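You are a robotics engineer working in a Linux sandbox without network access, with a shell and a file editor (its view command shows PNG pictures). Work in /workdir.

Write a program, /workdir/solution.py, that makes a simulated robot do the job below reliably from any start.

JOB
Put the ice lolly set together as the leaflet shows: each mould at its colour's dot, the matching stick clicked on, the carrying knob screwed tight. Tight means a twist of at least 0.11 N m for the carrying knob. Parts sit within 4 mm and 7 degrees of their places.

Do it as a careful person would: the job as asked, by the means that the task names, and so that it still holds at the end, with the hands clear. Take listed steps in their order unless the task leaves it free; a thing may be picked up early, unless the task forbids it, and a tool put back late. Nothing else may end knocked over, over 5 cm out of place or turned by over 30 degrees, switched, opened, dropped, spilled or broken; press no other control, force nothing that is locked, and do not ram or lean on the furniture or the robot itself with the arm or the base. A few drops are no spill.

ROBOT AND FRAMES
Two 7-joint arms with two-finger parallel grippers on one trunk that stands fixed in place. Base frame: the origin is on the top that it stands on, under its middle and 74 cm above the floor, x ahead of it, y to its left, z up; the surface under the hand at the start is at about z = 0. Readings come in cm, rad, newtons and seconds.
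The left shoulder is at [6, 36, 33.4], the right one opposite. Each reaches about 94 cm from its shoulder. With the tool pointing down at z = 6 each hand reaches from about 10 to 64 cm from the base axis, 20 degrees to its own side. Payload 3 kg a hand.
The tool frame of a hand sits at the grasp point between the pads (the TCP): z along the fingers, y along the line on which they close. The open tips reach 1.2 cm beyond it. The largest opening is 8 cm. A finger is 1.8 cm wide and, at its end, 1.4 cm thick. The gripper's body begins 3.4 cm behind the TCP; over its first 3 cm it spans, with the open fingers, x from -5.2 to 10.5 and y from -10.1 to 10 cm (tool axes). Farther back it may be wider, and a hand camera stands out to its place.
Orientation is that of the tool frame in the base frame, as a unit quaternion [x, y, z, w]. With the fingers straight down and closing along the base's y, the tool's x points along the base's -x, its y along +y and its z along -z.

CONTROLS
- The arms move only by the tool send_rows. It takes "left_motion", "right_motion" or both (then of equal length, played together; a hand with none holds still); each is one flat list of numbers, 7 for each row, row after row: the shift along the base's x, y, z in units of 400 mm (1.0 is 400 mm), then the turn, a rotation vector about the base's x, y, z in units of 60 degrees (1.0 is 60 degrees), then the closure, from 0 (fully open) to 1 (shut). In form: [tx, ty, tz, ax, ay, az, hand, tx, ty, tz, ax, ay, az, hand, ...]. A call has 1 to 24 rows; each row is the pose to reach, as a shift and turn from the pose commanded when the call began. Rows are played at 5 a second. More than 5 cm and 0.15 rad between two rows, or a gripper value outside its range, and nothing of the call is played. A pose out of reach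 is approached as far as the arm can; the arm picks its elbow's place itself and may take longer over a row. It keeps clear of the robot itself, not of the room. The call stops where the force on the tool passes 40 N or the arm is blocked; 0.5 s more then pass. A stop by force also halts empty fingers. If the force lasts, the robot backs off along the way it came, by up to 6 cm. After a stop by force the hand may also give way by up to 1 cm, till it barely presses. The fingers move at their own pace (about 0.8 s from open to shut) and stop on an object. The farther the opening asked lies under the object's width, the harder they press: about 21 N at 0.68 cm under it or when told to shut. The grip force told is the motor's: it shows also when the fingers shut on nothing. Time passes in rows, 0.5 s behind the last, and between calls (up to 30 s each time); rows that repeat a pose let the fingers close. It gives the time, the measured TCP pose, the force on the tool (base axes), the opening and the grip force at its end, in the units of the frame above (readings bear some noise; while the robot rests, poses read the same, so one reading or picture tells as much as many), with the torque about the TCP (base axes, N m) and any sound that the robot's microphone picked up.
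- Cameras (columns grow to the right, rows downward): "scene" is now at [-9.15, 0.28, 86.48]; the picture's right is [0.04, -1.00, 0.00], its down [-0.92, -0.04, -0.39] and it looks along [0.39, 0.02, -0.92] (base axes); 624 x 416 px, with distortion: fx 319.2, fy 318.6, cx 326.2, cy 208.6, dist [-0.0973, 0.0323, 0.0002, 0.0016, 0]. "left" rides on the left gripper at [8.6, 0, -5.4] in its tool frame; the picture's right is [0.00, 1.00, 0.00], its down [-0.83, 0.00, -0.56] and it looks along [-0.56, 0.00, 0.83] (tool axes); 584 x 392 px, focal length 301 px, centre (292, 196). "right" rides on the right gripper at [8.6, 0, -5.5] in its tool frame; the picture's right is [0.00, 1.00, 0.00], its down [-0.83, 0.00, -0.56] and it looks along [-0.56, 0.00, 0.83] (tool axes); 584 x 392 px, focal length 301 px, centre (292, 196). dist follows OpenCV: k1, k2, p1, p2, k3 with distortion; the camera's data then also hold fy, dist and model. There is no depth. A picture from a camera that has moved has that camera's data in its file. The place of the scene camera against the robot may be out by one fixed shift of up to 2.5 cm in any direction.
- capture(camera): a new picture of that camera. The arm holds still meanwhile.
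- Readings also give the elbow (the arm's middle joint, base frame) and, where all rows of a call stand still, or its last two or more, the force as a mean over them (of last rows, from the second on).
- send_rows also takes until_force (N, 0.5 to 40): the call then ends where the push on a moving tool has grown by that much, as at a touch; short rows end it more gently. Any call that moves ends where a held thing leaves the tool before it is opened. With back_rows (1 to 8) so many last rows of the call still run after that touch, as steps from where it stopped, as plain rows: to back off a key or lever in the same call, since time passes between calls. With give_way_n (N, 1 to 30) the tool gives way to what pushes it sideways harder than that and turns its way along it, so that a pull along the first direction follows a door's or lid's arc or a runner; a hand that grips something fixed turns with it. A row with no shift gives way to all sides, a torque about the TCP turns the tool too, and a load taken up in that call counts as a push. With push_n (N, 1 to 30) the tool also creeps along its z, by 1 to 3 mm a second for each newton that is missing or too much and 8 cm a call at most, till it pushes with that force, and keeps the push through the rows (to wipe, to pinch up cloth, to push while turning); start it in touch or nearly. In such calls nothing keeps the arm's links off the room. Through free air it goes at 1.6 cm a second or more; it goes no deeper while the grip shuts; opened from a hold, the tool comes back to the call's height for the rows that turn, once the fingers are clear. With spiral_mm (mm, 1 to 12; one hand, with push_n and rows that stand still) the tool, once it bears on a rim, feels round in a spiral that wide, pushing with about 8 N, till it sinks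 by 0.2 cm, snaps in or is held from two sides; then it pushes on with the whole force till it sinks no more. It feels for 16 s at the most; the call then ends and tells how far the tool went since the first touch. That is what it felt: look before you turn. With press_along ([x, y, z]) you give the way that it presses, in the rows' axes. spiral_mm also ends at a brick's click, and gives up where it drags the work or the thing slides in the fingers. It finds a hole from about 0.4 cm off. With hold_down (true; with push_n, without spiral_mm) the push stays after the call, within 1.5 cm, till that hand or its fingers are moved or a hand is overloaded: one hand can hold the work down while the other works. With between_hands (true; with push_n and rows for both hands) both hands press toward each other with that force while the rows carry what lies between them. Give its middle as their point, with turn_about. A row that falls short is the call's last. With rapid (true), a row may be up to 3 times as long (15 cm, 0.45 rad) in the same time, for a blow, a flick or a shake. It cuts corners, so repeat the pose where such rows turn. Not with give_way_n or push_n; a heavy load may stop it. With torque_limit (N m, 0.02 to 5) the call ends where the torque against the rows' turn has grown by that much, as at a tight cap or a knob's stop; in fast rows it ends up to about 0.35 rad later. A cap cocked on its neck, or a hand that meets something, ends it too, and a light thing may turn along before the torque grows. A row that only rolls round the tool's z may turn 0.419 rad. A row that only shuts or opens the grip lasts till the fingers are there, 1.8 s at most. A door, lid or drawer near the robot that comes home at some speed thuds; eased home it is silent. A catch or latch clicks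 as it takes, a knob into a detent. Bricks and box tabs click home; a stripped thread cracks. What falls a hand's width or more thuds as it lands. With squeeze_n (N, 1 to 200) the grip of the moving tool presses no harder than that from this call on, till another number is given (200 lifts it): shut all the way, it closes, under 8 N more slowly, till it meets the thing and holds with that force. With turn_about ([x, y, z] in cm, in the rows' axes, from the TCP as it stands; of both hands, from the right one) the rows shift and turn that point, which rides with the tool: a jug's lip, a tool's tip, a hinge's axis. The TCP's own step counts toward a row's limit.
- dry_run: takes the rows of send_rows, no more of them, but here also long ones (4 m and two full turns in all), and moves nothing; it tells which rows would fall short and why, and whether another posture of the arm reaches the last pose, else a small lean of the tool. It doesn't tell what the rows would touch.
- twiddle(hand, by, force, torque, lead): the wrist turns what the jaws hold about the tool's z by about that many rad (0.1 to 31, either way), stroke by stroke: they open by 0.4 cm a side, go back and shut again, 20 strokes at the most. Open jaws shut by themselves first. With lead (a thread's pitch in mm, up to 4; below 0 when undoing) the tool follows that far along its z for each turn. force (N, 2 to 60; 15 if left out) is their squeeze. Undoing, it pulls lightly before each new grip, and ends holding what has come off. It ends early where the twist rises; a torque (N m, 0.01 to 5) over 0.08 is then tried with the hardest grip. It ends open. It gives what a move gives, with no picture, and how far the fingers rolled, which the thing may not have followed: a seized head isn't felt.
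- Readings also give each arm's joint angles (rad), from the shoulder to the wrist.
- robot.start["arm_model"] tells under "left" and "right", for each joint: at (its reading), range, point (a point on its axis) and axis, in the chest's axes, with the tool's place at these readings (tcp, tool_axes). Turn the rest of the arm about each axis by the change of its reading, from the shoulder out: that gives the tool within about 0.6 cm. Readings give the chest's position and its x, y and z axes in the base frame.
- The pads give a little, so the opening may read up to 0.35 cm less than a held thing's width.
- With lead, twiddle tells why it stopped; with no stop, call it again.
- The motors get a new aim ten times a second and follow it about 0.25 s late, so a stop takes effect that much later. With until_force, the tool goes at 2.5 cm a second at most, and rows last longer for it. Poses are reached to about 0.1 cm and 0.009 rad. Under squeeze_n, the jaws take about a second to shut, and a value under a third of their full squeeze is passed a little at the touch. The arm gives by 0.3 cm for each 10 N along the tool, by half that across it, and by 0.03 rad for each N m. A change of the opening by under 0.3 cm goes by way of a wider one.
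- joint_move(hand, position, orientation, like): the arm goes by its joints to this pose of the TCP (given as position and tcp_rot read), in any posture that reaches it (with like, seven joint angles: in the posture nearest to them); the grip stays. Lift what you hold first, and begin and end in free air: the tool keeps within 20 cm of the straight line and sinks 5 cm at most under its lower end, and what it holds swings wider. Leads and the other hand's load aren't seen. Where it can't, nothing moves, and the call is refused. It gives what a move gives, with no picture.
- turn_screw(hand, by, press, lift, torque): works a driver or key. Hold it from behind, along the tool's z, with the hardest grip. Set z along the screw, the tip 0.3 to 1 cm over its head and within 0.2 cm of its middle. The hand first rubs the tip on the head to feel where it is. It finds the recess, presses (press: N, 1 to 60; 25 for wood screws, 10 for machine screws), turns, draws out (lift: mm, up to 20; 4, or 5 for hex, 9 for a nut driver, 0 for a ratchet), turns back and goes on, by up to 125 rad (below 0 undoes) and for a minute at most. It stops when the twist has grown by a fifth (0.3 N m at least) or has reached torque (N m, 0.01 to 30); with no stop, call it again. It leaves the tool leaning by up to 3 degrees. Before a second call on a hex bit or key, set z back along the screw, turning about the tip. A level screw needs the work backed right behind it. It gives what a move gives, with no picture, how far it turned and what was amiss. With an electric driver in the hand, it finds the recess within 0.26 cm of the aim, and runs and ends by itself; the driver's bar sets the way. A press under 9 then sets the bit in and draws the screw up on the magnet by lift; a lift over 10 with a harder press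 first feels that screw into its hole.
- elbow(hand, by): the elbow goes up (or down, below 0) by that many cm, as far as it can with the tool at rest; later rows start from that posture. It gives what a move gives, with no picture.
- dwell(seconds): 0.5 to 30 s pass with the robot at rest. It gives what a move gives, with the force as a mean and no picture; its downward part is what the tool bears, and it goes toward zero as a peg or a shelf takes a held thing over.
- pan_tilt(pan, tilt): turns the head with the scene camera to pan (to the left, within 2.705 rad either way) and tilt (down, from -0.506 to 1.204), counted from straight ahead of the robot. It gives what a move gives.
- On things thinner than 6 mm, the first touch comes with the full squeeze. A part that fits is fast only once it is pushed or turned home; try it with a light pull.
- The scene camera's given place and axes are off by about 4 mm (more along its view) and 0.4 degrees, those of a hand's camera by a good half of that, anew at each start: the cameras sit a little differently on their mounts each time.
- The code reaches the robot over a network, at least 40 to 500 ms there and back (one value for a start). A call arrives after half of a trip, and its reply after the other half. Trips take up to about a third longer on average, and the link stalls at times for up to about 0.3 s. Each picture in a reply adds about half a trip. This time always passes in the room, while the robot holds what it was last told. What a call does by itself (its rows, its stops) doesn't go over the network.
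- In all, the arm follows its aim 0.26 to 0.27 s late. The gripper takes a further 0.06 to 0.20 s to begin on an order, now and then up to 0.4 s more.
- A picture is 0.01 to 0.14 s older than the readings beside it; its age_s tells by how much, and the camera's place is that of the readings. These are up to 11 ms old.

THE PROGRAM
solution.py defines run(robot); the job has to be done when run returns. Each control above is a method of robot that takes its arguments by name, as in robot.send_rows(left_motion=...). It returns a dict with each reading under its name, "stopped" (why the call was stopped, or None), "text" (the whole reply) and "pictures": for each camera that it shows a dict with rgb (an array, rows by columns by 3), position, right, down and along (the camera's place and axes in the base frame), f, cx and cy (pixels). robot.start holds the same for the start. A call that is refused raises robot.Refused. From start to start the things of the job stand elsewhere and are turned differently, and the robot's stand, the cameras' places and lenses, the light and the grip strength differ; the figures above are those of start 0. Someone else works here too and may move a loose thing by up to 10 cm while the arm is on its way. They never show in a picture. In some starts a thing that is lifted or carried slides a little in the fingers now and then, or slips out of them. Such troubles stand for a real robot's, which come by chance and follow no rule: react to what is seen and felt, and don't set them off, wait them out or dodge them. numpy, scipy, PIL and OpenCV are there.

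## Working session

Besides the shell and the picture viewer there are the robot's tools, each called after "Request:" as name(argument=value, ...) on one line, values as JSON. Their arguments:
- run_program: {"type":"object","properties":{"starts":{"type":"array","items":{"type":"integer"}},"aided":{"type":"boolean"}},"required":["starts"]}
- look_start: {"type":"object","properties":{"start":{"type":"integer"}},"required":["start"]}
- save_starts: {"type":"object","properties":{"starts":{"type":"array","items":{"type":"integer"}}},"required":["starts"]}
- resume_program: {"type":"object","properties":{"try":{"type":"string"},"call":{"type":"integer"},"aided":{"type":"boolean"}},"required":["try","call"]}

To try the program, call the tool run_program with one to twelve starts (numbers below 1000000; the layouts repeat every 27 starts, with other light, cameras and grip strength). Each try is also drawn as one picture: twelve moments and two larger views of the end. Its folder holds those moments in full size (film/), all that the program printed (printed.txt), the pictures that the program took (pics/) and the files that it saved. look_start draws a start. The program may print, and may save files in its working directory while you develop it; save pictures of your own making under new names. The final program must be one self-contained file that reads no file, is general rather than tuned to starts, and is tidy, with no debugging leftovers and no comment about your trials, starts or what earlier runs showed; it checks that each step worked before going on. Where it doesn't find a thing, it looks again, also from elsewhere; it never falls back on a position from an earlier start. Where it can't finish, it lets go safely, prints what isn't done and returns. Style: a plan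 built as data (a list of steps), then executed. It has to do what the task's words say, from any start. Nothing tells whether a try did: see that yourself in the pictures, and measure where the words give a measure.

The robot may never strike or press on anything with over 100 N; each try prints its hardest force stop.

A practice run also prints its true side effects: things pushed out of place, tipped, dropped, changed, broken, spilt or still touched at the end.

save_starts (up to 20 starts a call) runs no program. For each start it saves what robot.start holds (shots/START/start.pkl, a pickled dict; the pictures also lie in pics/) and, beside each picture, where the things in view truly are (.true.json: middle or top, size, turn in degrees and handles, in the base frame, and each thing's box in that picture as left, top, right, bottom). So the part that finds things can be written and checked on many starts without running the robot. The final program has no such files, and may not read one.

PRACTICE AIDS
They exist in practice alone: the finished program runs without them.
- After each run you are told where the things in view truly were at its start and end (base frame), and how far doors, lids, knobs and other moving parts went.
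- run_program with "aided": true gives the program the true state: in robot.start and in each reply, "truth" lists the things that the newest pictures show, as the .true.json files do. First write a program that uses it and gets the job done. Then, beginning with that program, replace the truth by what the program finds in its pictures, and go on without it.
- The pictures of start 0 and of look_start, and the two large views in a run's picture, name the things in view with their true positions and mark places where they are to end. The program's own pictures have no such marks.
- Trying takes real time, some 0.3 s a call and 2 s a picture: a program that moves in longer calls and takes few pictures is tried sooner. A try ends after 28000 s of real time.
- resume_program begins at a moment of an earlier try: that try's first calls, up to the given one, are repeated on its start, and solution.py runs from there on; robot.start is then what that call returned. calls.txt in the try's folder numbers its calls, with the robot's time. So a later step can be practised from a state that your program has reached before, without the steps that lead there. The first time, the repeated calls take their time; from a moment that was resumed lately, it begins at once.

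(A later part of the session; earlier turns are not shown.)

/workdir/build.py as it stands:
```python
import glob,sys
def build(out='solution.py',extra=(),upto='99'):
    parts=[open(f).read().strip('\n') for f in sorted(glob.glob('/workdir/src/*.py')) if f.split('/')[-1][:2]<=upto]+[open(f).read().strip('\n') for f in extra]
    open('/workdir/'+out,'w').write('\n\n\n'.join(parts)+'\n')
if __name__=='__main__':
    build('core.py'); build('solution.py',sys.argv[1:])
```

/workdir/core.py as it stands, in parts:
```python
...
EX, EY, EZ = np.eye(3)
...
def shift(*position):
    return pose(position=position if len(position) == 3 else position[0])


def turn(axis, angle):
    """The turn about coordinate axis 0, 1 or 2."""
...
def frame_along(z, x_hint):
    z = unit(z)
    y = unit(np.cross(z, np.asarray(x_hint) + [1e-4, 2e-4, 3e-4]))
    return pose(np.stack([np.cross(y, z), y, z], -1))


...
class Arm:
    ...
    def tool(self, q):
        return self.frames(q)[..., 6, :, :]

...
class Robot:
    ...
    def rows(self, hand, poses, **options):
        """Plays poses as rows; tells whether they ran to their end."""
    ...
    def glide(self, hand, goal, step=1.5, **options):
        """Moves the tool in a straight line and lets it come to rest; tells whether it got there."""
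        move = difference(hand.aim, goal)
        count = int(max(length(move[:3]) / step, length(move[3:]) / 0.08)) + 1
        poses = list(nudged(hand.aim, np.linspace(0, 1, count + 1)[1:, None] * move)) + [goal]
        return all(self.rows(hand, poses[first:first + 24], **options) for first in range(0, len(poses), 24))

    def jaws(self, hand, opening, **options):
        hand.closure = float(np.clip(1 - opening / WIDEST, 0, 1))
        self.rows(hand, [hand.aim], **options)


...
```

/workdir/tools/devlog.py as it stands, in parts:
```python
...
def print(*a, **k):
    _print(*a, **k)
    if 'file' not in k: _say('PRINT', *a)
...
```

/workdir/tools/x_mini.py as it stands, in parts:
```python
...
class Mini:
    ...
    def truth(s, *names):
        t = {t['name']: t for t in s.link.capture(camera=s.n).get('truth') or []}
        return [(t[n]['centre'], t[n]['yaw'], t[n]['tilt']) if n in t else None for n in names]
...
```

```bash
cd /workdir && cat src/80_handling.py src/90_plan.py tools/devlog.py tools/x_mini.py tools/x_knob.py tools/ev.sh tools/rl.py
```

```text
# ----------------------------------------------------------------------------
# Handling the parts.
# ----------------------------------------------------------------------------

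TOUCH = 3.0

# How far above its seat a part meets the rim if it is off, and how far above it comes to rest;
# with how many newtons it feels for its way in, and is pushed home; how far apart the tries are.
Fitting = namedtuple("Fitting", "entry rest feel push hop")
FITTINGS = {MOULD: Fitting(4.6, 0.0, 2.5, 5, 0.28), STICK: Fitting(0.55, 0.0, 8, 14, 0.32),
            KNOB: Fitting(1.3, 0.87, 2.5, 5, 0.25)}
HOPS = np.concatenate([[0 * EX], ring(1, 0, 6)[[0, 3, 1, 4, 2, 5]], ring(1.9, 0, 12)[np.arange(12) * 5 % 12]])

KNOB_GRIP, KNOB_OPENING = 4.4, 4.4
TIGHT = 0.18


class Worker:
    def __init__(self, link):
        self.scene = Scene(link.start)
        self.robot = Robot(link, self.scene)
        self.eyes, self.planner = Eyes(self.robot), Planner(self.robot)

    def get_ready(self):
        """Takes both hands up and back, clear of whatever may stand on the table."""
        for hand in self.robot.hands:
            up = raised(hand.aim, max(0, 36 - hand.aim[2, 3]))
            self.robot.glide(hand, up, step=4)
            if up[0, 3] > 52:
                self.robot.glide(hand, shift(52 - up[0, 3], 0, 2) @ up, step=4)
            self.robot.rest(hand)

    def let_go(self, hand):
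        """Opens the fingers and draws them back."""
        self.robot.jaws(hand, hand.release)
        hand.load = None
        self.robot.glide(hand, backed(hand.aim, HOVER))

    def take(self, hand, part, grip, part_pose):
        """Goes in from hovering and shuts the fingers on a part; backs out if that fails."""
        robot, tool = self.robot, part_pose @ grip.tool
        hand.release = grip.opening
        robot.glide(hand, backed(tool, HOVER))
        robot.glide(hand, tool, step=0.8, until_force=TOUCH)
        if length(hand.lag(tool)) > 0.45:
            self.let_go(hand)
            raise Trouble("the fingers did not get all the way in")
        off = difference(np.eye(4), inverse(hand.tool) @ tool) * [1, 0, 1, 0, 1, 0]
        robot.jaws(hand, 0)
        if grip.width > 0.6 and hand.opening < 0.08:
            self.let_go(hand)
            raise Trouble("the fingers shut on nothing")
        hand.load, hand.held = part, nudged(np.eye(4), off) @ inverse(grips_of(part.shape).tool[grip.number])

    def pick_up(self, part):
        robot = self.robot
        self.eyes.locate(part)
        hand, grip, posture, way_out = self.planner.pick(part)
        part.failed_grips.append(part.pose @ grip.tool)
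        robot.jaws(hand, grip.opening)
        robot.go(hand, posture, backed(part.pose @ grip.tool, HOVER))
        self.eyes.confirm(hand, part)
        if self.planner.surroundings(part)[0].gap(gripper(grip.opening).at(part.pose @ grip.tool)) < -0.1:
            raise Trouble("there is less room than it seemed")
        self.take(hand, part, grip, part.pose)
        start = hand.aim
        part.forget()
        for by in way_out:
            if not robot.glide(hand, shift(by) @ start, step=0.8, until_force=10):
                self.scene.outdated = True
                self.let_go(hand)
                raise Trouble("it did not come away")
        return hand

    def hold_over_table(self, hand):
        """Takes a hand, with its fingers down, above a bare spot of the table."""
        spots = lattice(np.arange(18, 57, 4), np.arange(-48, self.scene.left - 10, 4), [3])
        room = (self.scene.solids() + self.scene.feet)[1:].distances(spots).min(-1)
        cost = 0.01 * length(spots - hand.tool[:3, 3]) - 0.5 * room.clip(0, 13)
        some = np.argsort(cost)[:40]
        tools = (shift(spots[some])[:, None] @ turn(1, np.pi) @ turn(2, np.arange(6) * np.pi / 3)).reshape(-1, 4, 4)
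        q, effort = self.planner.reach(hand, np.stack([tools, raised(tools, 12)], 1))
        best = (effort + np.repeat(cost[some], 6)).argmin()
        if effort[best] == np.inf:
            raise NoWay("there is no bare spot within reach")
        self.robot.go(hand, q[best], raised(tools[best], 12))

    def check_load(self, hand, views=None):
        """Measures how the load lies in the fingers; gives it up if that cannot be made out."""
        seen = self.eyes.inspect(hand, views or [self.robot.picture(hand, hand.load)])
        if seen is not None and seen < 0.45:
            self.put_down(hand)
            raise Trouble("it is not in the fingers as it should be")

    def put_down(self, hand):
        """Lays whatever the fingers hold on the table."""
        self.scene.outdated = True
        if hand.opening > 0.08:
            self.hold_over_table(hand)
            self.robot.glide(hand, raised(hand.aim, 1.6 - hand.aim[2, 3]), step=0.6, until_force=TOUCH - 1)
        hand.release = min(hand.opening + 2.5, WIDEST)
        self.let_go(hand)

    def pass_over(self, giver):
        """Gives the load to the other hand, which takes it in a better grip."""
        robot, taker, part = self.robot, self.robot.other(giver), giver.load
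        grip, giver_posture, giver_tool, taker_posture, taker_tool = self.planner.passing(giver, giver.release)
        robot.jaws(taker, grip.opening)
        robot.go(giver, giver_posture, giver_tool)
        robot.travel(taker, taker_posture, taker_tool)
        self.check_load(giver, [robot.picture(hand, part) for hand in (giver, taker)])
        tool = giver.tool @ giver.held @ grip.tool
        if gripper(giver.release).at(giver.tool).gap(gripper(grip.opening).at(tool)) < 0.2:
            raise Trouble("it has slid in the fingers")
        self.take(taker, part, grip, giver.tool @ giver.held)
        self.let_go(giver)
        return taker

    def bring(self, part):
        """Brings a part above its seat in a grip that can set it in; gives the hand and that seat."""
        if self.scene.outdated:
            self.eyes.survey(OVERVIEW)
        hand = self.robot.holder(part)
        if hand:
            self.hold_over_table(hand)
        else:
            hand = self.pick_up(part)
        for _ in range(4):
            self.check_load(hand)
            (cost,), (posture,), (seat,) = self.planner.settings(hand, part, inverse(hand.held)[None], [hand.release])
            if cost < 2.5 * PASSING_COST:
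                self.robot.go(hand, posture, raised(self.scene.rack.pose @ seat @ inverse(hand.held), RISE))
                return hand, seat
            hand = self.pass_over(hand)
        raise Trouble("no grip was found to set it in with")

    def lower(self, hand, seat):
        """Lowers the load into its seat and pushes it home; comes back up if it does not go in."""
        robot = self.robot
        view = robot.picture(hand, hand.load)
        self.eyes.inspect(hand, [view], may_pivot=False)
        target = self.eyes.find_seat(hand, view, seat)
        goal = target @ inverse(hand.held)
        if self.scene.in_rack().gap(gripper(hand.release).at(goal)) < 0.1:
            raise Trouble("it has slid in the fingers")
        robot.glide(hand, raised(goal, RISE))
        if not (self.find_way_in(hand, goal) and self.push_home(hand, goal)):
            robot.glide(hand, raised(hand.aim, goal[2, 3] + RISE - hand.aim[2, 3]))
            raise Trouble("it did not go into its seat")
        return target

    def find_way_in(self, hand, goal):
        """Feels for the opening, hop by hop around where it was seen; tells whether the load is in it."""
        robot, fitting = self.robot, FITTINGS[hand.load.shape]
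        across = unit(goal[:3, 1] * [1, 1, 0])
        for offset in fitting.hop * HOPS @ [np.cross(across, EZ), across, EZ]:
            above = shift(offset + (fitting.entry + 0.5) * EZ) @ goal
            if not robot.glide(hand, above, step=0.4, until_force=fitting.feel + 2):
                return False
            robot.glide(hand, raised(above, -1.2), step=0.15, until_force=fitting.feel)
            if self.clicked() or -hand.lag(goal)[2] < fitting.entry - 0.3:
                return True
        return False

    def clicked(self):
        return any("snap" in sound for sound in self.robot.sounds)

    def press(self, hand, depth, force):
        self.robot.glide(hand, raised(hand.aim, -depth), step=0.25, until_force=force)

    def push_home(self, hand, goal):
        """Pushes the load down; tells whether it has got to its seat."""
        fitting = FITTINGS[hand.load.shape]
        if not self.clicked():
            self.press(hand, hand.aim[2, 3] - goal[2, 3] + 0.8, fitting.push)
        if hand.load.shape is STICK and not self.clicked():
            # With the pads loose, the fingertips press on the lid and the stick can right itself.
            self.robot.jaws(hand, hand.opening + 0.45)
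            self.press(hand, 2.2, fitting.push)
            return True
        return self.clicked() or abs(hand.lag(goal)[2] + fitting.rest) < 0.45

    def set_in(self, part):
        """Sets a mould into the rack, or clicks a stick onto its mould."""
        hand, seat = self.bring(part)
        self.robot.sounds.clear()
        target = self.lower(hand, seat)
        self.let_go(hand)
        part.pose, part.match, part.is_set = target, 1.0, True
        if (part.shape is STICK and not self.clicked()) or not self.eyes.sits_right(part, [self.robot.picture(hand)]):
            part.is_set = False
            raise self.eyes.lose_track(part)

    def screw_on(self, part):
        """Sets the knob on its stud and turns it, stroke by stroke, till it is tight."""
        robot = self.robot
        hand, seat = self.bring(part)
        target = self.lower(hand, seat)
        print("knob on", hand.tool[:3, 3], hand.q)
        part.pose, part.match, part.is_set = target, 1.0, True
# ----------------------------------------------------------------------------
# The job.
# ----------------------------------------------------------------------------

Step = namedtuple("Step", "action part text")

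LEAFLET_ORDER = ("yellow", "orange", "red", "purple", "blue", "green")
PLAN = ([Step(Worker.set_in, f"{colour} mould", f"set the {colour} mould at its dot") for colour in LEAFLET_ORDER]
        + [Step(Worker.set_in, f"{colour} stick", f"click the {colour} stick on") for colour in LEAFLET_ORDER]
        + [Step(Worker.screw_on, "knob", "screw the carrying knob tight")])
ATTEMPTS = 8


def carry_out(worker, step):
    """Tries a step until it has been seen to work; tells whether it has."""
    part = worker.scene.parts[step.part]
    for _ in range(ATTEMPTS):
        if part.is_set:
            break
        try:
            step.action(worker, part)
        except Trouble as trouble:
            print(f"Trying to {step.text}: {trouble}.")
    return part.is_set


def run(robot):
    worker = Worker(robot)
    worker.get_ready()
    all(carry_out(worker, step) for step in PLAN)
    undone = [step.text for step in PLAN if not worker.scene.parts[step.part].is_set]
    print("Not done: " + "; ".join(undone) + "." if undone else "The lolly set is put together.")
# ---- development logging (never part of the final program)
import pickle, time, traceback
np.set_printoptions(precision=2, suppress=True, linewidth=200)
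_LOG = dict(events=[], pics=[]); _OUT = open('dev.txt', 'w'); _S = dict(truth={}, t=0.0, n=0, w=None)
def _say(*a): print(f"[{_S['n']} {_S['t']:.0f}s]", *a, file=_OUT, flush=True)
def _true(part):
    return _S['truth'].get('carrying knob' if part.name == 'knob' else 'lolly rack' if part.name == 'rack' else part.name.replace(' ', ' lolly '))
def _err(part, T):
    t = _true(part)
    if t is None or T is None: return ''
    yaw = (np.degrees(np.arctan2(T[1, 0], T[0, 0])) - t['yaw'] + 90) % 180 - 90
    return f" ERR {T[:3, 3] - t['centre']} tilt {np.degrees(np.arccos(T[2, 2].clip(-1, 1))):.0f}/{t['tilt']} yaw {yaw:.0f}"
def _state(w):
    s = w.scene
    return dict(parts={n: (p.pose, p.match, p.is_set) for n, p in s.parts.items()}, rack=s.rack.pose, stand=s.stand.pose, leaf=s.leaflet.pose,
                heaps=(s.heaps.T, s.heaps.half), table=(s.back, s.right, s.left),
                hands={h.name: dict(q=h.q, tool=h.tool, opening=h.opening, held=h.held, load=h.load and h.load.name, release=h.release, off=h.lens.offset, gains=h.lens.gains) for h in w.robot.hands})
class _Link:
    def __init__(s, link): s.link, s.start, s.Refused = link, link.start, link.Refused
    def __getattr__(s, name):
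        def call(**k):
            _S['n'] += 1; before = _state(_S['w'])['hands']
            try: r = getattr(s.link, name)(**k)
            except s.link.Refused as e:
                _LOG.setdefault('jm', []).append((False, k.get('hand'), k.get('like'), before)); _say('REFUSED', name, str(e)[:200], k.get('hand'), np.array(k.get('like', [])), 'from', [h.q for h in _S['w'].robot.hands]); raise
            _S['t'] = r.get('time', _S['t'])
            if name == 'capture':
                _S['truth'] = {t['name']: t for t in r.get('truth') or []}
                p = dict(r['pictures'][k['camera']]); p['rgb'] = cv2.imencode('.png', np.asarray(p['rgb']))[1]
                _LOG['pics'].append(dict(n=_S['n'], cam=k['camera'], pic=p, truth=_S['truth'], state=_state(_S['w'])))
                _say('  pic', len(_LOG['pics']) - 1, k['camera'])
            else:
                h = k.get('hand') or ('left' if 'left_motion' in k else 'right')
                _say('  ', name, h, np.array(r[h + '_position']), 'o', r[h + '_opening'], 'F', r[h + '_wrist_force'], 'Tz', r[h + '_wrist_torque'][2],
                     {a: b for a, b in k.items() if a not in ('hand', 'position', 'like', 'orientation') and 'motion' not in a} or '', (r['stopped'] or '').replace('the force on the tool changed by as much as was asked; the commanded pose now lies on the row\'s line, as far along as the tool got', 'FORCE')[:150],
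                     'HEARD ' + str(r['heard']) if r.get('heard') else '', 'SHORT' if any('out of reach' in a for a in r) else '',
                     f"DQ like {np.array(k['like'])} got {np.array(r[h + '_joint angles'])}" if 'like' in k and np.abs(np.array(r[h + '_joint angles']) - k['like']).max() > 0.15 else '')
                _S['last'] = r
                if 'like' in k: _LOG.setdefault('jm', []).append((True, h, k['like'], before))
            return r
        return call
def _wrap(cls, name, show):
    f = getattr(cls, name)
    def g(self, *a, **k):
        t = time.process_time(); r = f(self, *a, **k)
        _say(name, show(self, r, *a, **k), f'({time.process_time() - t:.1f}s)'); return r
    setattr(cls, name, g)
def _grip(g, sh):
    b = grips_of(sh)[g.number]
    return f"z{b.tool[2, 3]:.1f} w{g.width} p{np.degrees(np.arccos(-b.tool[2, 2].clip(-1, 1))):.0f} s{g.short} k{np.degrees(apart(b.tool, g.tool)[1]):.0f}"
_wrap(Planner, 'pick', lambda s, r, p: (_LOG['events'].append(('pick', p.name, _state(_S['w']))), f'{p.name} {r[0].name} {_grip(r[1], p.shape)} q{r[2]}')[1])
_wrap(Planner, 'passing', lambda s, r, g, o: f'{_grip(r[0], g.load.shape)}')
_wrap(Eyes, 'survey', lambda s, r, o: (_LOG['events'].append(('survey', '', _state(_S['w']))), ' '.join(f'{n[:3]}{n.split()[-1][0]}:{p.match:.2f}' for n, p in s.scene.parts.items()))[1])
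_wrap(Eyes, 'refit', lambda s, r, p, v, *a: f'{p.name} {r[1]:.2f} moved {difference(p.pose, r[0])}' + _err(p, r[0]))
_wrap(Eyes, 'inspect', lambda s, r, h, v, **k: f'{h.load.name} {r and round(r, 2)} held {h.held[:3, 3]} z{h.held[:3, 2]}' + _err(h.load, h.tool @ h.held))
_wrap(Eyes, 'find_seat', lambda s, r, h, v, seat: f'{r[:3, 3]}' + (_err(s.scene.parts[h.load.colour + ' mould'], raised(r, -3.1)) if h.load.shape is STICK else _err(s.scene.rack, raised(s.scene.rack.pose, 3.2))))
_wrap(Eyes, 'sits_right', lambda s, r, p, v: f'{p.name} {r} off {(inverse(s.scene.rack.pose @ p.seat) @ p.pose)[:3, 3]}' + _err(p, p.pose))
_rows = Robot.rows
def _rows2(self, hand, poses, **o):
    r = _rows(self, hand, poses, **o)
    if r: _LOG.setdefault('lags', []).append((_S['n'], difference(hand.tool, poses[-1]), difference(poses[0], poses[-1]), len(poses), hand.q))
    return r
Robot.rows = _rows2
_winit = Worker.__init__
def _init(self, link): _winit(self, link); _S['w'] = self
Worker.__init__ = _init
_print = print
def print(*a, **k):
    _print(*a, **k)
    if 'file' not in k: _say('PRINT', *a)
_run = run
def run(robot):
    _LOG['start'] = {k: v for k, v in robot.start.items() if k != 'pictures'}
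    try: _run(_Link(robot))
    except Exception: print(traceback.format_exc()[-900:])
    finally:
        _LOG['events'].append(('end', '', _state(_S['w']))); pickle.dump(_LOG, open('log.pkl', 'wb')); _print(f"calls {_S['n']} pics {len(_LOG['pics'])} cpu {time.process_time():.0f}")
np.set_printoptions(precision=2, suppress=True, linewidth=200)
class Mini:
    def __init__(s, link, side):
        s.link = link; st = dict(link.start); st.setdefault('head pan, tilt', [0, 1]); s.R = Robot(link, None); s.h = s.R.hands[side == 'right']; s.n = side
        s.h.closure = 1.0 if link.start[side + '_gripper_force'] > 5 else 1 - s.h.opening / 8
        f = s.R.call
        def call(c, **k): s.r = f(c, **k); return s.r
        s.R.call = call
    def truth(s, *names):
        t = {t['name']: t for t in s.link.capture(camera=s.n).get('truth') or []}
        return [(t[n]['centre'], t[n]['yaw'], t[n]['tilt']) if n in t else None for n in names]
    def say(s, tag, *names):
        r = s.r; print(tag, s.h.tool[:3, 3], 'F', r[s.n + '_wrist_force'], 'T', r[s.n + '_wrist_torque'], (r['stopped'] or '')[:18], r.get('heard') or '', *(s.truth(*names) if names else []))
    def move(s, x, y, z, step=1.0, **o): return s.R.glide(s.h, shift(x, y, z) @ s.h.aim, step=step, **o)
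def _screw(self, part):
    robot = self.robot
    hand, seat = self.bring(part)
    view = robot.picture(hand, hand.load)
    self.eyes.inspect(hand, [view], may_pivot=False)
    target = self.eyes.find_seat(hand, view, seat)
    goal = target @ inverse(hand.held)
    robot.glide(hand, raised(goal, RISE))
    def roll(by, step, **o):
        n = int(np.ceil(abs(by) / step))
        return robot.rows(hand, [hand.aim @ turn(2, by * k / n) for k in range(1, n + 1)], **o)
    def state(tag):
        r = _S['last']; robot.link.capture(camera=hand.name); tr = _S['truth']
        k, rk = tr.get('carrying knob', {}), tr.get('lolly rack', {})
        print(tag, hand.tool[:3, 3], 'h', round(-hand.lag(goal)[2], 2), 'q7', round(hand.q[6], 2), 'T', r[hand.name + '_wrist_torque'], 'F', r[hand.name + '_wrist_force'][2], 'o', hand.opening,
              'K', np.array(k.get('centre', [0, 0, 0])) - np.array(rk.get('centre', [0, 0, 0])) * [1, 1, 0], k.get('yaw'), k.get('tilt'), 'R', rk.get('yaw'), (r['stopped'] or '')[:70], r.get('heard') or '')
        return r
    robot.glide(hand, raised(goal, 1.9), step=0.5, until_force=3); state('above')
    for off in (0.6, 0.45, 0.3, 0.15, -0.3, -0.45, 0):
        above = shift(off * unit(goal[:3, 1] * [1, 1, 0]) + 1.8 * EZ) @ goal
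        robot.glide(hand, above, step=0.5)
        robot.glide(hand, shift(hand.lag(above) * [1, 1, 0] - 1.5 * EZ) @ above, step=0.15, until_force=2.5); state(f'off {off}')
        if off: robot.glide(hand, raised(hand.aim, 1.0))
    sign = hand.arm.mirror
    r0 = min(4.5, 1.9 - hand.q[6] * sign if sign < 0 else hand.arm.high[6] - 0.15 - hand.q[6]); print('first', r0, sign, hand.arm.low[6], hand.arm.high[6], _S['last'].get(hand.name + " joints allow a turn about the tool's z of"))
    room = lambda: (hand.arm.high[6] - hand.q[6], hand.q[6] - hand.arm.low[6])[::int(sign)]
    if room()[0] > 0.6: roll(room()[0] - 0.25, 0.3, push_n=6, torque_limit=0.12); state('first stroke')
    robot.glide(hand, raised(hand.aim, 0.6), step=0.1, until_force=2); state('pull')
    robot.glide(hand, raised(hand.aim, -1.0), step=0.1, until_force=2.5); state('down')
    robot.jaws(hand, KNOB_OPENING); state('open')
    robot.glide(hand, shift(target[:3, 3] + (KNOB_GRIP + 0.87) * EZ) @ frame_along(-EZ, hand.tool[:3, 0]))
    def back(): 
        by = np.floor((room()[1] - 0.2) / (np.pi / 6)) * np.pi / 6
        robot.jaws(hand, KNOB_OPENING)
        if by > 0: roll(-by, 0.41)
        robot.jaws(hand, 0)
    for stroke in range(12):
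        back()
        ok = roll(room()[0] - 0.25, 0.41, push_n=8, torque_limit=0.12); r = state(f'stroke {stroke}')
        if not ok or -hand.lag(shift(target[:3, 3] + KNOB_GRIP * EZ))[2] < 0.1: break
    for stroke in range(4):
        if not ok: break
        back()
        for k in range(3):
            ok = roll(min(1.7, room()[0] - 0.2), 0.08, push_n=8, torque_limit=0.08)
            if not ok: break
        r = state(f'slow {stroke}')
    print(r['text'][-700:])
    if room()[0] < 1.6:
        robot.jaws(hand, KNOB_OPENING); roll(-np.pi / 2, 0.41); robot.jaws(hand, 0)
    for k in range(12):
        robot.rows(hand, [hand.aim @ turn(2, 0.1)] * 5); state(f'step {k}')
    part.pose, part.match, part.is_set = target, 1.0, True
    hand.release = KNOB_OPENING; self.let_go(hand)
PLAN = [Step(Worker.set_in, "orange mould", "orange"), Step(Worker.set_in, "blue mould", "blue"), Step(Worker.set_in, "orange stick", "stick"), Step(_screw, "knob", "knob")]
ATTEMPTS = 3
#!/bin/bash
# ev.sh RUN [from to]: events only, or all lines of calls from..to
f=/workdir/runs/$1/dev.txt
if [ -z "$2" ]; then grep -v '^\[[0-9]* [0-9]*s\]    \|\]   pic' $f | cut -c1-${W:-190}
else awk -v a=$2 -v b=$3 '{n=substr($1,2)+0; if(n>=a&&n<=b) print}' $f | sed "s/{'until_force': /uf/; s/send_rows/rows/; s/joint_move/jm/; s/stopped in row/row/; s/ hand)//" | cut -c1-${W:-190}; fi
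"""Replay loader for runs made with devlog."""
from dev import *
class Link:
    def __init__(s,d): s.start=d
class Run:
    def __init__(s,name):
        s.dir=f'/workdir/runs/{name}' if not name.startswith('/') else name
        s.start=int(re.search(r'start(\d+)',name).group(1)); s.L=pickle.load(open(s.dir+'/log.pkl','rb'))
        s.d=s.L.get('start') or pickle.load(open(f'/workdir/shots/{s.start%27}/start.pkl','rb')); s.pics=s.L['pics']; s.events=s.L['events']
    def worker(s,st):
        w=Worker(Link(s.d)); sc=w.scene
        sc.rack.pose,sc.stand.pose,sc.leaflet.pose=st['rack'],st['stand'],st['leaf']; sc.heaps=Boxes(*st['heaps']); sc.back,sc.right,sc.left=st['table']
        if st['leaf'] is not None: sc.unseen=Boxes(); sc.outdated=False
        for n,p in sc.parts.items(): p.pose,p.match,p.is_set=st['parts'][n]
        for h in w.robot.hands:
            x=st['hands'][h.name]; h.q,h.tool,h.opening,h.held,h.release=x['q'],x['tool'],x['opening'],x['held'],x['release']; h.aim=h.tool
            h.load=sc.parts[x['load']] if x['load'] else None; h.lens.offset,h.lens.gains=x['off'],x['gains']
        return w
    def view(s,k,w=None,of_load=True):
        """worker at picture k (or the lenses of w), hand, view, truth"""
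        P=s.pics[k]; w2=s.worker(P['state']); h=w2.robot.hands[P['cam']=='right']
        p=dict(P['pic']); p['rgb']=cv2.imdecode(p['rgb'],1)
        ld=next((x.load for x in w2.robot.hands if x.load),None) if of_load else None
        v=View(p,h.tool,(w or w2).robot.hands[P['cam']=='right'].lens,joined(x.outline(ld) for x in w2.robot.hands)); v.k=k
        return w2,h,v,P['truth']
def tname(n): return 'carrying knob' if n=='knob' else 'lolly rack' if n=='rack' else n.replace(' ',' lolly ')
def show_edges(v,edges,T,sc=3,centre=None,size=(500,900)):
    im=cv2.resize(v.rgb[...,::-1].astype(np.uint8),None,fx=sc,fy=sc,interpolation=cv2.INTER_CUBIC)
    for e in edges:
        if e.view is not v: continue
        for (u,x),wt in zip((e.pixels+.5)*sc,e.weights):
            if wt>0.05: cv2.circle(im,(int(u),int(x)),1+int(wt>0.5),(0,0,255),-1)
        for u,x in (v.project(apply(T,e.points))[0]+.5)*sc: cv2.circle(im,(int(u),int(x)),1,(255,0,0),-1)
    u,x=((v.project(np.asarray(T[:3,3] if centre is None else centre))[0])*sc).clip(-1e4,1e4)
    return cv2.warpAffine(im,np.float32([[1,0,size[0]/2-u],[0,1,size[1]/2-x]]),size)
```

```bash
cd /workdir && cut -c1-230 runs/018_start15/printed.txt | head -50; tail -75 runs/018_start15/calls.txt | cut -c1-170
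```

```text
above [24.86  0.39 16.65] h 1.94 q7 -1.33 T [0.01, -0.01, 0.02] F -0.4 o 3.03 K [ 0.2  0.  12.3] -121.0 1 R -47.0  
off 0.6 [24.7  -0.23 15.84] h 1.13 q7 -1.31 T [-0.02, 0.01, 0.0] F 0.0 o 3.03 K [ 0.  -0.6 11.5] -121.0 1 R -47.0 stopped in row 7 (right hand): the force on the tool changed by as muc 
off 0.45 [24.81 -0.03 15.82] h 1.11 q7 -1.31 T [0.02, -0.01, -0.01] F 0.1 o 3.03 K [ 0.1 -0.4 11.5] -121.0 1 R -47.0 stopped in row 7 (right hand): the force on the tool changed by as muc 
off 0.3 [24.72  0.07 15.84] h 1.13 q7 -1.31 T [0.01, 0.02, 0.04] F 0.1 o 3.03 K [ 0.  -0.3 11.5] -121.0 1 R -47.0 stopped in row 8 (right hand): the force on the tool changed by as muc 
off 0.15 [24.83  0.33 15.43] h 0.72 q7 -1.29 T [0.03, -0.05, -0.02] F -0.8 o 3.03 K [ 0.1  0.  11. ] -121.0 0 R -47.0 stopped in row 9 (right hand): the force on the tool changed by as muc 
off -0.3 [24.93  0.68 15.83] h 1.12 q7 -1.31 T [-0.01, -0.01, 0.01] F 0.5 o 3.03 K [ 0.2  0.4 11.5] -121.0 0 R -47.0 stopped in row 7 (right hand): the force on the tool changed by as muc 
off -0.45 [25.04  0.83 15.84] h 1.13 q7 -1.31 T [0.02, 0.01, 0.01] F 1.2 o 3.03 K [ 0.4  0.5 11.5] -121.0 0 R -47.0 stopped in row 7 (right hand): the force on the tool changed by as muc 
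off 0 [24.75  0.33 15.41] h 0.7 q7 -1.29 T [-0.1, -0.07, 0.01] F -1.2 o 3.03 K [ 0.  -0.1 11. ] -121.0 0 R -47.0 stopped in row 10 (right hand): the force on the tool changed by as mu 
first 3.21894 1.0 -3.64774 2.07694 [3.316, -2.269]
first stroke [24.74  0.32 15.41] h 0.7 q7 -1.17 T [0.25, 0.0, 0.0] F -1.9 o 3.03 K [ 0.1  0.1 11.1] -128.0 1 R -48.0 stopped in row 2 (right hand): the torque grew by the amount asked; th 
pull [24.77  0.23 15.45] h 0.74 q7 -1.18 T [0.05, 0.04, 0.02] F -0.6 o 3.03 K [ 0.1  0.1 11.1] -128.0 1 R -48.0 stopped in row 3 (right hand): the force on the tool changed by as muc 
down [24.75  0.28 15.43] h 0.72 q7 -1.18 T [0.11, -0.01, 0.03] F 0.3 o 3.03 K [ 0.1  0.1 11.1] -128.0 1 R -48.0 stopped in row 2 (right hand): the force on the tool changed by as muc 
open [24.74  0.28 15.42] h 0.71 q7 -1.18 T [0.0, -0.01, 0.02] F 0.1 o 4.44 K [ 0.  0. 11.] -127.0 0 R -48.0  
stroke 0 [24.81  0.79 15.32] h 0.61 q7 1.8 T [-0.2, -0.06, 0.04] F 7.8 o 3.01 K [-0.1  0.  11. ] -55.0 1 R -52.0  
stroke 1 [24.96  0.37 14.82] h 0.11 q7 1.8 T [-0.28, 0.18, -0.03] F 7.3 o 3.05 K [-0.1  0.  10.9] 5.0 1 R -53.0  
stroke 2 [24.8   0.47 14.39] h -0.32 q7 1.8 T [-0.27, 0.12, -0.03] F 7.6 o 3.06 K [ 0.   0.  10.7] 65.0 0 R -53.0  
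slow 0 [24.87  0.43 13.99] h -0.72 q7 1.67 T [0.19, 0.01, 0.02] F 7.0 o 3.06 K [ 0.   0.1 10.6] 133.0 0 R -53.0  
slow 1 [24.97  0.4  13.2 ] h -1.51 q7 1.88 T [-0.24, 0.06, 0.0] F 8.4 o 1.27 K [ 0.   0.  10.5] -145.0 0 R -55.0  
slow 2 [24.94  0.33 12.76] h -1.95 q7 1.75 T [-0.05, 0.02, -0.01] F 7.4 o 1.2 K [-0.1  0.  10.4] -77.0 0 R -55.0  
slow 3 [25.02  0.22 12.37] h -2.34 q7 1.88 T [-0.07, 0.05, 0.0] F 8.5 o 1.22 K [ 0.   0.  10.3] 6.0 0 R -55.0  
1.0]
left_wrist_torque: [-0.02, 0.03, 0.02]
left_opening: 2.65
left_gripper_force: 0.0
left_joint angles: [0.003, -0.6, -0.002, 1.901, -0.002, 1.597, 0.0]
left_elbow: [-4.86, 36.27, 64.02]
right_position: [25.02, 0.22, 12.37]
right_tcp_rot: [0.364, 0.931, -0.001, 0.006]
right_wrist_force: [4.2, -3.8, 8.5]
right_wrist_torque: [-0.07, 0.05, 0.0]
right_opening: 1.22
right_gripper_force: 41.6
right_joint angles: [0.705, 0.024, 0.379, 2.7, -0.054, 0.419, 1.878]
right_elbow: [10.54, -28.23, 65.17]
right joints allow a turn about the tool's z of: [0.175, -5.411]
chest position: [0.01, -0.0, 33.39]
chest axes: [[1.0, 0.0, 0.0001], [0.0, 1.0, 0.0], [-0.0001, 0.0, 1.0]]
head pan, tilt: [-0.035, 1.122]
step 0 [24.84  0.22 12.1 ] h -2.61 q7 0.4 T [-0.01, 0.07, -0.01] F 3.5 o 1.21 K [ 0.   0.  10.3] 16.0 0 R -55.0  
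step 1 [24.83  0.23 12.1 ] h -2.61 q7 0.5 T [-0.03, 0.03, -0.02] F 2.7 o 1.21 K [ 0.   0.  10.3] 10.0 0 R -55.0  
step 2 [24.82  0.24 12.09] h -2.62 q7 0.6 T [0.01, 0.05, 0.02] F 3.3 o 1.21 K [ 0.   0.  10.3] 4.0 0 R -55.0  
step 3 [24.81  0.23 12.09] h -2.62 q7 0.7 T [-0.06, 0.19, -0.02] F 3.6 o 1.21 K [ 0.   0.  10.3] -1.0 0 R -55.0  
step 4 [24.81  0.23 12.09] h -2.62 q7 0.79 T [-0.02, 0.07, 0.0] F 2.8 o 1.21 K [ 0.   0.  10.3] -7.0 0 R -55.0  
step 5 [24.8   0.24 12.09] h -2.62 q7 0.9 T [-0.05, 0.0, 0.0] F 3.4 o 1.21 K [ 0.   0.  10.3] -13.0 0 R -55.0  
step 6 [24.8   0.25 12.09] h -2.62 q7 0.99 T [0.01, -0.02, -0.02] F 0.6 o 1.21 K [ 0.   0.  10.3] -18.0 0 R -55.0  
step 7 [24.87  0.2  12.09] h -2.62 q7 1.09 T [-0.04, 0.02, 0.02] F -0.3 o 1.21 K [ 0.   0.  10.3] -24.0 0 R -55.0  
step 8 [24.86  0.21 12.09] h -2.62 q7 1.2 T [-0.03, 0.02, 0.03] F 2.5 o 1.21 K [ 0.   0.  10.3] -30.0 0 R -55.0  
step 9 [24.87  0.21 12.09] h -2.62 q7 1.3 T [0.0, 0.01, 0.03] F 3.0 o 1.21 K [ 0.   0.  10.3] -36.0 0 R -55.0  
step 10 [24.87  0.22 12.09] h -2.62 q7 1.4 T [0.0, 0.03, -0.03] F 3.3 o 1.21 K [ 0.   0.  10.3] -41.0 0 R -55.0  
step 11 [24.87  0.2  12.08] h -2.63 q7 1.5 T [-0.03, 0.03, 0.06] F 2.7 o 1.21 K [ 0.   0.  10.3] -47.0 0 R -55.0  
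153 359.8 s send_rows
154 360.2 s capture
155 362.4 s send_rows
156 363.6 s send_rows
157 365.3 s send_rows
158 367.2 s send_rows
159 371.8 s send_rows
160 372.1 s capture
161 374.5 s send_rows
162 378.1 s send_rows
163 380.0 s send_rows
164 384.6 s send_rows
165 385.0 s capture
166 387.1 s send_rows
167 390.7 s send_rows
168 392.7 s send_rows
169 397.4 s send_rows
170 397.8 s capture
171 399.9 s send_rows
172 403.6 s send_rows
173 405.7 s send_rows
174 411.1 s send_rows
175 416.8 s send_rows
176 422.3 s send_rows
177 422.8 s capture
178 424.8 s send_rows
179 428.2 s send_rows
180 430.3 s send_rows
181 435.7 s send_rows
182 441.0 s send_rows
183 445.8 s send_rows
184 446.2 s capture
185 448.4 s send_rows
186 451.9 s send_rows
187 453.5 s send_rows
188 458.9 s send_rows
189 464.3 s send_rows
190 469.6 s send_rows
191 470.1 s capture
192 472.3 s send_rows
193 475.8 s send_rows
194 477.3 s send_rows
195 482.7 s send_rows
196 488.0 s send_rows
197 492.6 s send_rows
198 493.0 s capture
199 495.2 s send_rows
200 497.0 s send_rows
201 498.6 s send_rows
202 500.5 s send_rows
203 500.9 s capture
204 503.0 s send_rows
205 503.4 s capture
206 505.6 s send_rows
207 506.0 s capture
208 508.1 s send_rows
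209 508.6 s capture
210 510.8 s send_rows
211 511.3 s capture
212 513.4 s send_rows
213 513.8 s capture
214 515.9 s send_rows
215 516.4 s capture
216 518.6 s send_rows
217 519.0 s capture
218 521.2 s send_rows
219 521.6 s capture
220 523.7 s send_rows
221 524.1 s capture
222 526.4 s send_rows
223 526.8 s capture
224 529.0 s send_rows
225 529.5 s capture
226 531.2 s send_rows
227 533.1 s send_rows
```

```bash
cd /workdir && grep -n "PRINT open\|PRINT above\|PRINT off 0 \|PRINT first\|PRINT stroke 0" runs/018_start15/dev.txt | cut -c1-120; grep -c REFUSED runs/018_start15/dev.txt; tools/ev.sh 018_start15 140 160 | cut -c1-150
cat > /tmp/x.py <<'EOF'
def run(link):
    m = Mini(link, 'right'); R, h = m.R, m.h
    def room():
        return m.r["right joints allow a turn about the tool's z of"]
    def state(tag):
        k, r = m.truth('carrying knob', 'lolly rack')
        print(tag, h.tool[:3, 3], 'q7', round(h.q[6], 2), 'T', m.r['right_wrist_torque'], 'F', m.r['right_wrist_force'], 'o', h.opening, 'K', k and (np.array(k[0]), k[1]), 'R', r and (np.array(r[0]), r[1]), (m.r['stopped'] or '')[:60], m.r.get('heard') or '')
    def roll(by, step, down=0, **o):
        n = int(np.ceil(abs(by) / step))
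        return R.rows(h, [h.aim @ turn(2, by * k / n) @ shift(0, 0, down * k / n) for k in range(1, n + 1)], **o)
    R.jaws(h, 4.4); state('start')
    k, = m.truth('carrying knob')
    place = np.array(k[0]) + [0, 0, 4.4]
    for stroke in range(11):
        R.jaws(h, 4.4)
        by = np.floor((-room()[1] - 0.2) / (np.pi / 6)) * np.pi / 6
        if by > 0: roll(-by, 0.41)
        R.glide(h, shift(place) @ frame_along(-EZ, h.aim[:3, 0]))
        R.jaws(h, 0)
        by = room()[0] - 0.25
        down = 0.125 * by / 2 / np.pi
        ok = roll(by, 0.3, down, torque_limit=0.1); state(f'stroke {stroke} by {by:.2f}')
        place[2] -= down
        if not ok: break
    print(m.r['text'][-900:])
    R.jaws(h, 4.4); roll(-np.pi / 2, 0.41); R.glide(h, shift(place) @ frame_along(-EZ, h.aim[:3, 0])); R.jaws(h, 0)
    for k in range(14):
        R.rows(h, [h.aim @ turn(2, 0.08)] * 5); state(f'step {k}')
EOF
./py build.py tools/x_mini.py /tmp/x.py
```

```text
144:[119 311s] PRINT above [24.86  0.39 16.65] h 1.94 q7 -1.33 T [0.01, -0.01, 0.02] F -0.4 o 3.03 K [ 0.2  0.  12.3] -1
178:[146 351s] PRINT off 0 [24.75  0.33 15.41] h 0.7 q7 -1.29 T [-0.1, -0.07, 0.01] F -1.2 o 3.03 K [ 0.  -0.1 11. ] -12
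179:[146 351s] PRINT first 3.21894 1.0 -3.64774 2.07694 [3.316, -2.269]
182:[148 353s] PRINT first stroke [24.74  0.32 15.41] h 0.7 q7 -1.17 T [0.25, 0.0, 0.0] F -1.9 o 3.03 K [ 0.1  0.1 11.1]
191:[154 360s] PRINT open [24.74  0.28 15.42] h 0.71 q7 -1.18 T [0.0, -0.01, 0.02] F 0.1 o 4.44 K [ 0.  0. 11.] -127.0 0
198:[160 372s] PRINT stroke 0 [24.81  0.79 15.32] h 0.61 q7 1.8 T [-0.2, -0.06, 0.04] F 7.8 o 3.01 K [-0.1  0.  11. ] -5
0
[140 342s]    rows right [24.99  0.89 16.49] o 3.03 F [-0.1, 0.6, -0.4] Tz 0.01     
[141 344s]    rows right [25.04  0.83 15.84] o 3.03 F [0.2, -0.1, 1.2] Tz 0.01 uf2.5} row 7 (right: FORCE   
[142 344s]   pic 33 right
[142 344s] PRINT off -0.45 [25.04  0.83 15.84] h 1.13 q7 -1.31 T [0.02, 0.01, 0.01] F 1.2 o 3.03 K [ 0.4  0.5 11.5] -121.0 0 R -47.0 row 7 (right: the
[143 346s]    rows right [24.91  0.78 16.85] o 3.03 F [0.2, -1.2, 0.7] Tz 0.02     
[144 348s]    rows right [24.89  0.45 16.56] o 3.03 F [0.7, -0.5, -0.4] Tz 0.0     
[145 351s]    rows right [24.75  0.33 15.41] o 3.03 F [-0.8, 0.5, -1.2] Tz 0.01 uf2.5} row 10 (right: FORCE   
[146 351s]   pic 34 right
[146 351s] PRINT off 0 [24.75  0.33 15.41] h 0.7 q7 -1.29 T [-0.1, -0.07, 0.01] F -1.2 o 3.03 K [ 0.  -0.1 11. ] -121.0 0 R -47.0 row 10 (right: the f
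[146 351s] PRINT first 3.21894 1.0 -3.64774 2.07694 [3.316, -2.269]
[147 353s]    rows right [24.74  0.32 15.41] o 3.03 F [-1.0, 1.3, -1.9] Tz 0.0 {'push_n': 6, 'torque_limit': 0.12} row 2 (right: the torque grew by th
[148 353s]   pic 35 right
[148 353s] PRINT first stroke [24.74  0.32 15.41] h 0.7 q7 -1.17 T [0.25, 0.0, 0.0] F -1.9 o 3.03 K [ 0.1  0.1 11.1] -128.0 1 R -48.0 row 2 (right: th
[149 355s]    rows right [24.77  0.23 15.45] o 3.03 F [0.0, -2.7, -0.6] Tz 0.02 uf2} row 3 (right: FORCE   
[150 355s]   pic 36 right
[150 355s] PRINT pull [24.77  0.23 15.45] h 0.74 q7 -1.18 T [0.05, 0.04, 0.02] F -0.6 o 3.03 K [ 0.1  0.1 11.1] -128.0 1 R -48.0 row 3 (right: the for
[151 357s]    rows right [24.75  0.28 15.43] o 3.03 F [-0.9, -0.2, 0.3] Tz 0.03 uf2.5} row 2 (right: FORCE   
[152 357s]   pic 37 right
[152 357s] PRINT down [24.75  0.28 15.43] h 0.72 q7 -1.18 T [0.11, -0.01, 0.03] F 0.3 o 3.03 K [ 0.1  0.1 11.1] -128.0 1 R -48.0 row 2 (right: the for
[153 360s]    rows right [24.74  0.28 15.42] o 4.44 F [-0.3, 0.1, 0.1] Tz 0.02     
[154 360s]   pic 38 right
[154 360s] PRINT open [24.74  0.28 15.42] h 0.71 q7 -1.18 T [0.0, -0.01, 0.02] F 0.1 o 4.44 K [ 0.  0. 11.] -127.0 0 R -48.0  
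[155 362s]    rows right [24.7   0.37 15.44] o 4.44 F [0.2, -0.6, 0.3] Tz 0.03     
[156 364s]    rows right [24.71  0.36 15.45] o 4.44 F [0.4, 0.2, -0.5] Tz -0.02     
[157 365s]    rows right [24.74  0.43 15.38] o 4.44 F [0.0, -1.2, -0.5] Tz -0.02     
[158 367s]    rows right [24.73  0.43 15.38] o 3.02 F [0.9, -0.1, -0.4] Tz 0.01     
[159 372s]    rows right [24.81  0.79 15.32] o 3.01 F [-0.7, 7.3, 7.8] Tz 0.04 {'push_n': 8, 'torque_limit': 0.12}    
[160 372s]   pic 39 right
[160 372s] PRINT stroke 0 [24.81  0.79 15.32] h 0.61 q7 1.8 T [-0.2, -0.06, 0.04] F 7.8 o 3.01 K [-0.1  0.  11. ] -55.0 1 R -52.0  
```

Request:
resume_program(try="018_start15", call=153, aided=true)

```text
start 15: the program ran to its end; ended at 511 s after 89 calls; force stops 0; side effects: il knob is still touched; picture: runs/019_start15/film.png
truly, at the start (base frame, cm): lolly rack middle [24.6, 0.4, 3.2], turned -47.0 degrees; red lolly mould middle [32.8, 30.0, 4.5], turned -100.0 degrees; orange lolly mould middle [41.6, 36.3, 4.5], turned -100.0 degrees; yellow lolly mould middle [31.4, 22.4, 4.5], turned -100.0 degrees; green lolly mould middle [43.0, 7.1, 4.0], turned 26.0 degrees; blue lolly mould middle [34.3, 37.7, 4.5], turned -100.0 degrees; purple lolly mould middle [40.2, 28.7, 4.5], turned -100.0 degrees; red lolly stick middle [41.9, -38.2, 5.9], turned -94.0 degrees; orange lolly stick middle [33.9, -37.7, 5.9], turned -94.0 degrees; yellow lolly stick middle [42.3, -30.4, 5.9], turned -94.0 degrees; green lolly stick middle [34.8, -22.1, 5.9], turned -94.0 degrees; blue lolly stick middle [48.2, -7.9, 2.9], turned 5.0 degrees; purple lolly stick middle [34.3, -29.9, 5.9], turned -94.0 degrees; carrying knob middle [25.5, 31.4, 5.7], turned 80.0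 degrees; lolly leaflet middle [61.5, 6.9, 13.3], turned -89.0 degrees; orange t-shirt middle [61.8, -40.3, 3.6]
truly, at the end (base frame, cm): lolly rack middle [24.7, 0.1, 3.3], turned 145.0 degrees; red lolly mould middle [32.8, 30.0, 4.5], turned -100.0 degrees; orange lolly mould middle [22.8, -2.7, 4.6], turned -35.0 degrees; yellow lolly mould middle [31.4, 22.4, 4.5], turned -100.0 degrees; green lolly mould middle [43.0, 7.1, 4.0], turned 26.0 degrees; blue lolly mould middle [26.6, 2.8, 4.6], turned -35.0 degrees; purple lolly mould middle [40.2, 28.7, 4.5], turned -100.0 degrees; orange lolly stick middle [22.7, -2.6, 7.9], turned 145.0 degrees; blue lolly stick middle [48.2, -7.9, 2.9], turned 5.0 degrees; purple lolly stick middle [34.3, -29.9, 5.9], turned -94.0 degrees; carrying knob middle [24.7, 0.1, 10.4], turned 60.0 degrees; mould block middle [32.8, 30.0, 1.1], turned -100.0 degrees; drying stand middle [38.3, -30.1, 3.4], turned -94.0 degrees; lolly leaflet middle [61.5, 6.9, 13.3], turned -89.0 degrees
truly, parts that move: second window sash turns from 0 (shut) to 80 (open) degrees: 0 at the start, 0 to 0 on the way, 0 at the end
 [5.061, -1.222]
chest position: [0.01, -0.0, 33.39]
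chest axes: [[1.0, 0.0, 0.0], [0.0, 1.0, 0.0], [0.0, 0.0, 1.0]]
head pan, tilt: [-0.035, 1.122]
stopped in row 4 (right hand): the torque grew by the amount asked; the commanded pose is now the measured one
step 0 [24.59 -0.05 14.52] q7 -3.23 T [0.02, 0.01, 0.08] F [1.6, -0.6, -0.4] o 3.06 K (array([24.6,  0. , 10.3]), 120.0) R (array([24.6,  0. ,  3.2]), -163.0)  
step 1 [24.54 -0.03 14.52] q7 -3.16 T [0.0, 0.02, 0.13] F [-0.3, -0.4, -0.8] o 3.06 K (array([24.5,  0.1, 10.3]), 115.0) R (array([24.5,  0.1,  3.2]), -164.0)  
step 2 [24.54 -0.03 14.52] q7 -3.1 T [0.01, -0.04, 0.15] F [-0.7, -0.1, 1.2] o 3.06 K (array([24.5,  0.1, 10.3]), 111.0) R (array([24.5,  0.1,  3.2]), -164.0)  
step 3 [24.64 -0.07 14.53] q7 -3.03 T [0.02, 0.02, 0.03] F [-0.9, 0.7, -0.8] o 3.06 K (array([24.6,  0. , 10.3]), 106.0) R (array([24.6,  0. ,  3.2]), -169.0)  
step 4 [24.63 -0.09 14.56] q7 -2.97 T [0.0, -0.04, 0.0] F [0.6, 0.9, 0.0] o 3.06 K (array([24.6,  0. , 10.3]), 101.0) R (array([24.6,  0. ,  3.2]), -173.0)  
step 5 [24.6  -0.1  14.58] q7 -2.91 T [0.02, 0.01, 0.0] F [0.6, 0.3, -0.7] o 3.06 K (array([24.6,  0. , 10.3]), 97.0) R (array([24.6,  0. ,  3.2]), -178.0)  
step 6 [24.54 -0.02 14.56] q7 -2.83 T [0.0, 0.04, -0.06] F [1.3, 0.7, -0.1] o 3.06 K (array([24.6,  0.1, 10.3]), 92.0) R (array([24.6,  0.1,  3.2]), 177.0)  
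step 7 [24.51  0.   14.58] q7 -2.77 T [-0.03, 0.03, 0.02] F [0.2, -0.2, -0.8] o 3.06 K (array([24.6,  0.1, 10.3]), 87.0) R (array([24.6,  0.1,  3.2]), 173.0)  
step 8 [24.5  -0.03 14.56] q7 -2.71 T [0.0, 0.0, 0.02] F [-0.3, 0.2, -0.3] o 3.06 K (array([24.6,  0. , 10.3]), 83.0) R (array([24.6,  0. ,  3.2]), 168.0)  
step 9 [24.52  0.08 14.59] q7 -2.65 T [0.02, -0.02, -0.04] F [-0.2, -0.5, -1.0] o 3.06 K (array([24.6,  0.2, 10.3]), 78.0) R (array([24.6,  0.1,  3.2]), 164.0)  
step 10 [24.55  0.01 14.55] q7 -2.59 T [0.01, 0.03, -0.02] F [0.4, -0.6, -0.2] o 3.06 K (array([24.6,  0.1, 10.3]), 74.0) R (array([24.6,  0.1,  3.2]), 159.0)  
step 11 [24.55 -0.01 14.57] q7 -2.52 T [0.03, -0.02, -0.01] F [-0.3, -0.7, 0.3] o 3.06 K (array([24.6,  0.1, 10.3]), 69.0) R (array([24.6,  0.1,  3.2]), 154.0)  
step 12 [24.53  0.06 14.61] q7 -2.46 T [0.03, 0.03, -0.01] F [-0.7, 0.0, 0.7] o 3.06 K (array([24.6,  0.1, 10.4]), 64.0) R (array([24.6,  0.1,  3.2]), 150.0)  
step 13 [24.61  0.05 14.65] q7 -2.4 T [0.01, -0.02, -0.02] F [-0.1, 0.2, 0.7] o 3.06 K (array([24.7,  0.1, 10.4]), 60.0) R (array([24.7,  0.1,  3.3]), 145.0)
```

```bash
cd /workdir && head -14 runs/019_start15/printed.txt | cut -c1-260
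```

```text
start [24.73  0.12 15.38] q7 -1.1 T [0.02, 0.01, -0.01] F [0.0, 0.2, 0.0] o 4.46 K (array([24.6,  0. , 11. ]), -132.0) R (array([24.6,  0. ,  3.2]), -46.0)  
stroke 0 by 5.51 [24.6  -0.01 15.37] q7 1.83 T [0.02, -0.04, -0.01] F [1.6, 1.5, 0.3] o 3.04 K (array([24.6,  0. , 10.9]), -88.0) R (array([24.6,  0. ,  3.2]), -47.0)  
stroke 1 by 4.64 [24.65 -0.02 15.27] q7 1.74 T [-0.01, -0.07, -0.02] F [-1.2, -0.3, -0.5] o 3.04 K (array([24.7, -0.1, 10.8]), 7.0) R (array([24.7, -0.1,  3.2]), -49.0)  
stroke 2 by 4.81 [24.67  0.05 15.15] q7 1.84 T [0.0, 0.04, 0.0] F [-1.2, -0.5, 0.3] o 3.03 K (array([24.7,  0. , 10.7]), 91.0) R (array([24.7,  0. ,  3.2]), -53.0)  
stroke 3 by 4.64 [24.62  0.09 15.08] q7 1.76 T [0.0, -0.1, 0.0] F [0.1, -0.2, 0.5] o 3.05 K (array([24.6,  0.1, 10.6]), -175.0) R (array([24.6,  0.1,  3.2]), -55.0)  
stroke 4 by 4.81 [24.58  0.03 15.01] q7 1.86 T [-0.07, 0.05, 0.01] F [0.1, -0.8, 4.7] o 3.08 K (array([24.6,  0. , 10.5]), -91.0) R (array([24.6,  0. ,  3.2]), -55.0)  
stroke 5 by 4.64 [24.67  0.01 14.88] q7 1.78 T [-0.06, -0.11, -0.01] F [0.7, 0.3, 3.1] o 3.06 K (array([24.7, -0.1, 10.4]), 4.0) R (array([24.7, -0.1,  3.2]), -55.0)  
stroke 6 by 4.81 [24.63  0.04 14.73] q7 1.89 T [-0.05, 0.0, 0.04] F [-0.6, -1.3, -0.3] o 3.04 K (array([24.6,  0.1, 10.3]), 88.0) R (array([24.6,  0.1,  3.2]), -66.0)  
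stroke 7 by 5.16 [24.65  0.   14.72] q7 1.81 T [-0.01, 0.01, 0.02] F [0.6, 1.1, -0.4] o 3.05 K (array([24.7,  0. , 10.4]), 153.0) R (array([24.7,  0. ,  3.3]), -159.0)  
stroke 8 by 4.64 [24.67  0.05 14.66] q7 -2.38 T [0.04, -0.01, 0.03] F [-0.5, 1.4, -0.2] o 3.06 K (array([24.7,  0.1, 10.3]), 124.0) R (array([24.7,  0.1,  3.2]), -162.0) stopped in row 4 (right hand): the torque grew by the amount 
on: [43.3, 36.0, 64.4]
left_tcp_rot: [0.002, 0.993, 0.001, 0.121]
left_wrist_force: [0.6, -0.3, -0.1]
left_wrist_torque: [0.0, -0.01, -0.03]
```

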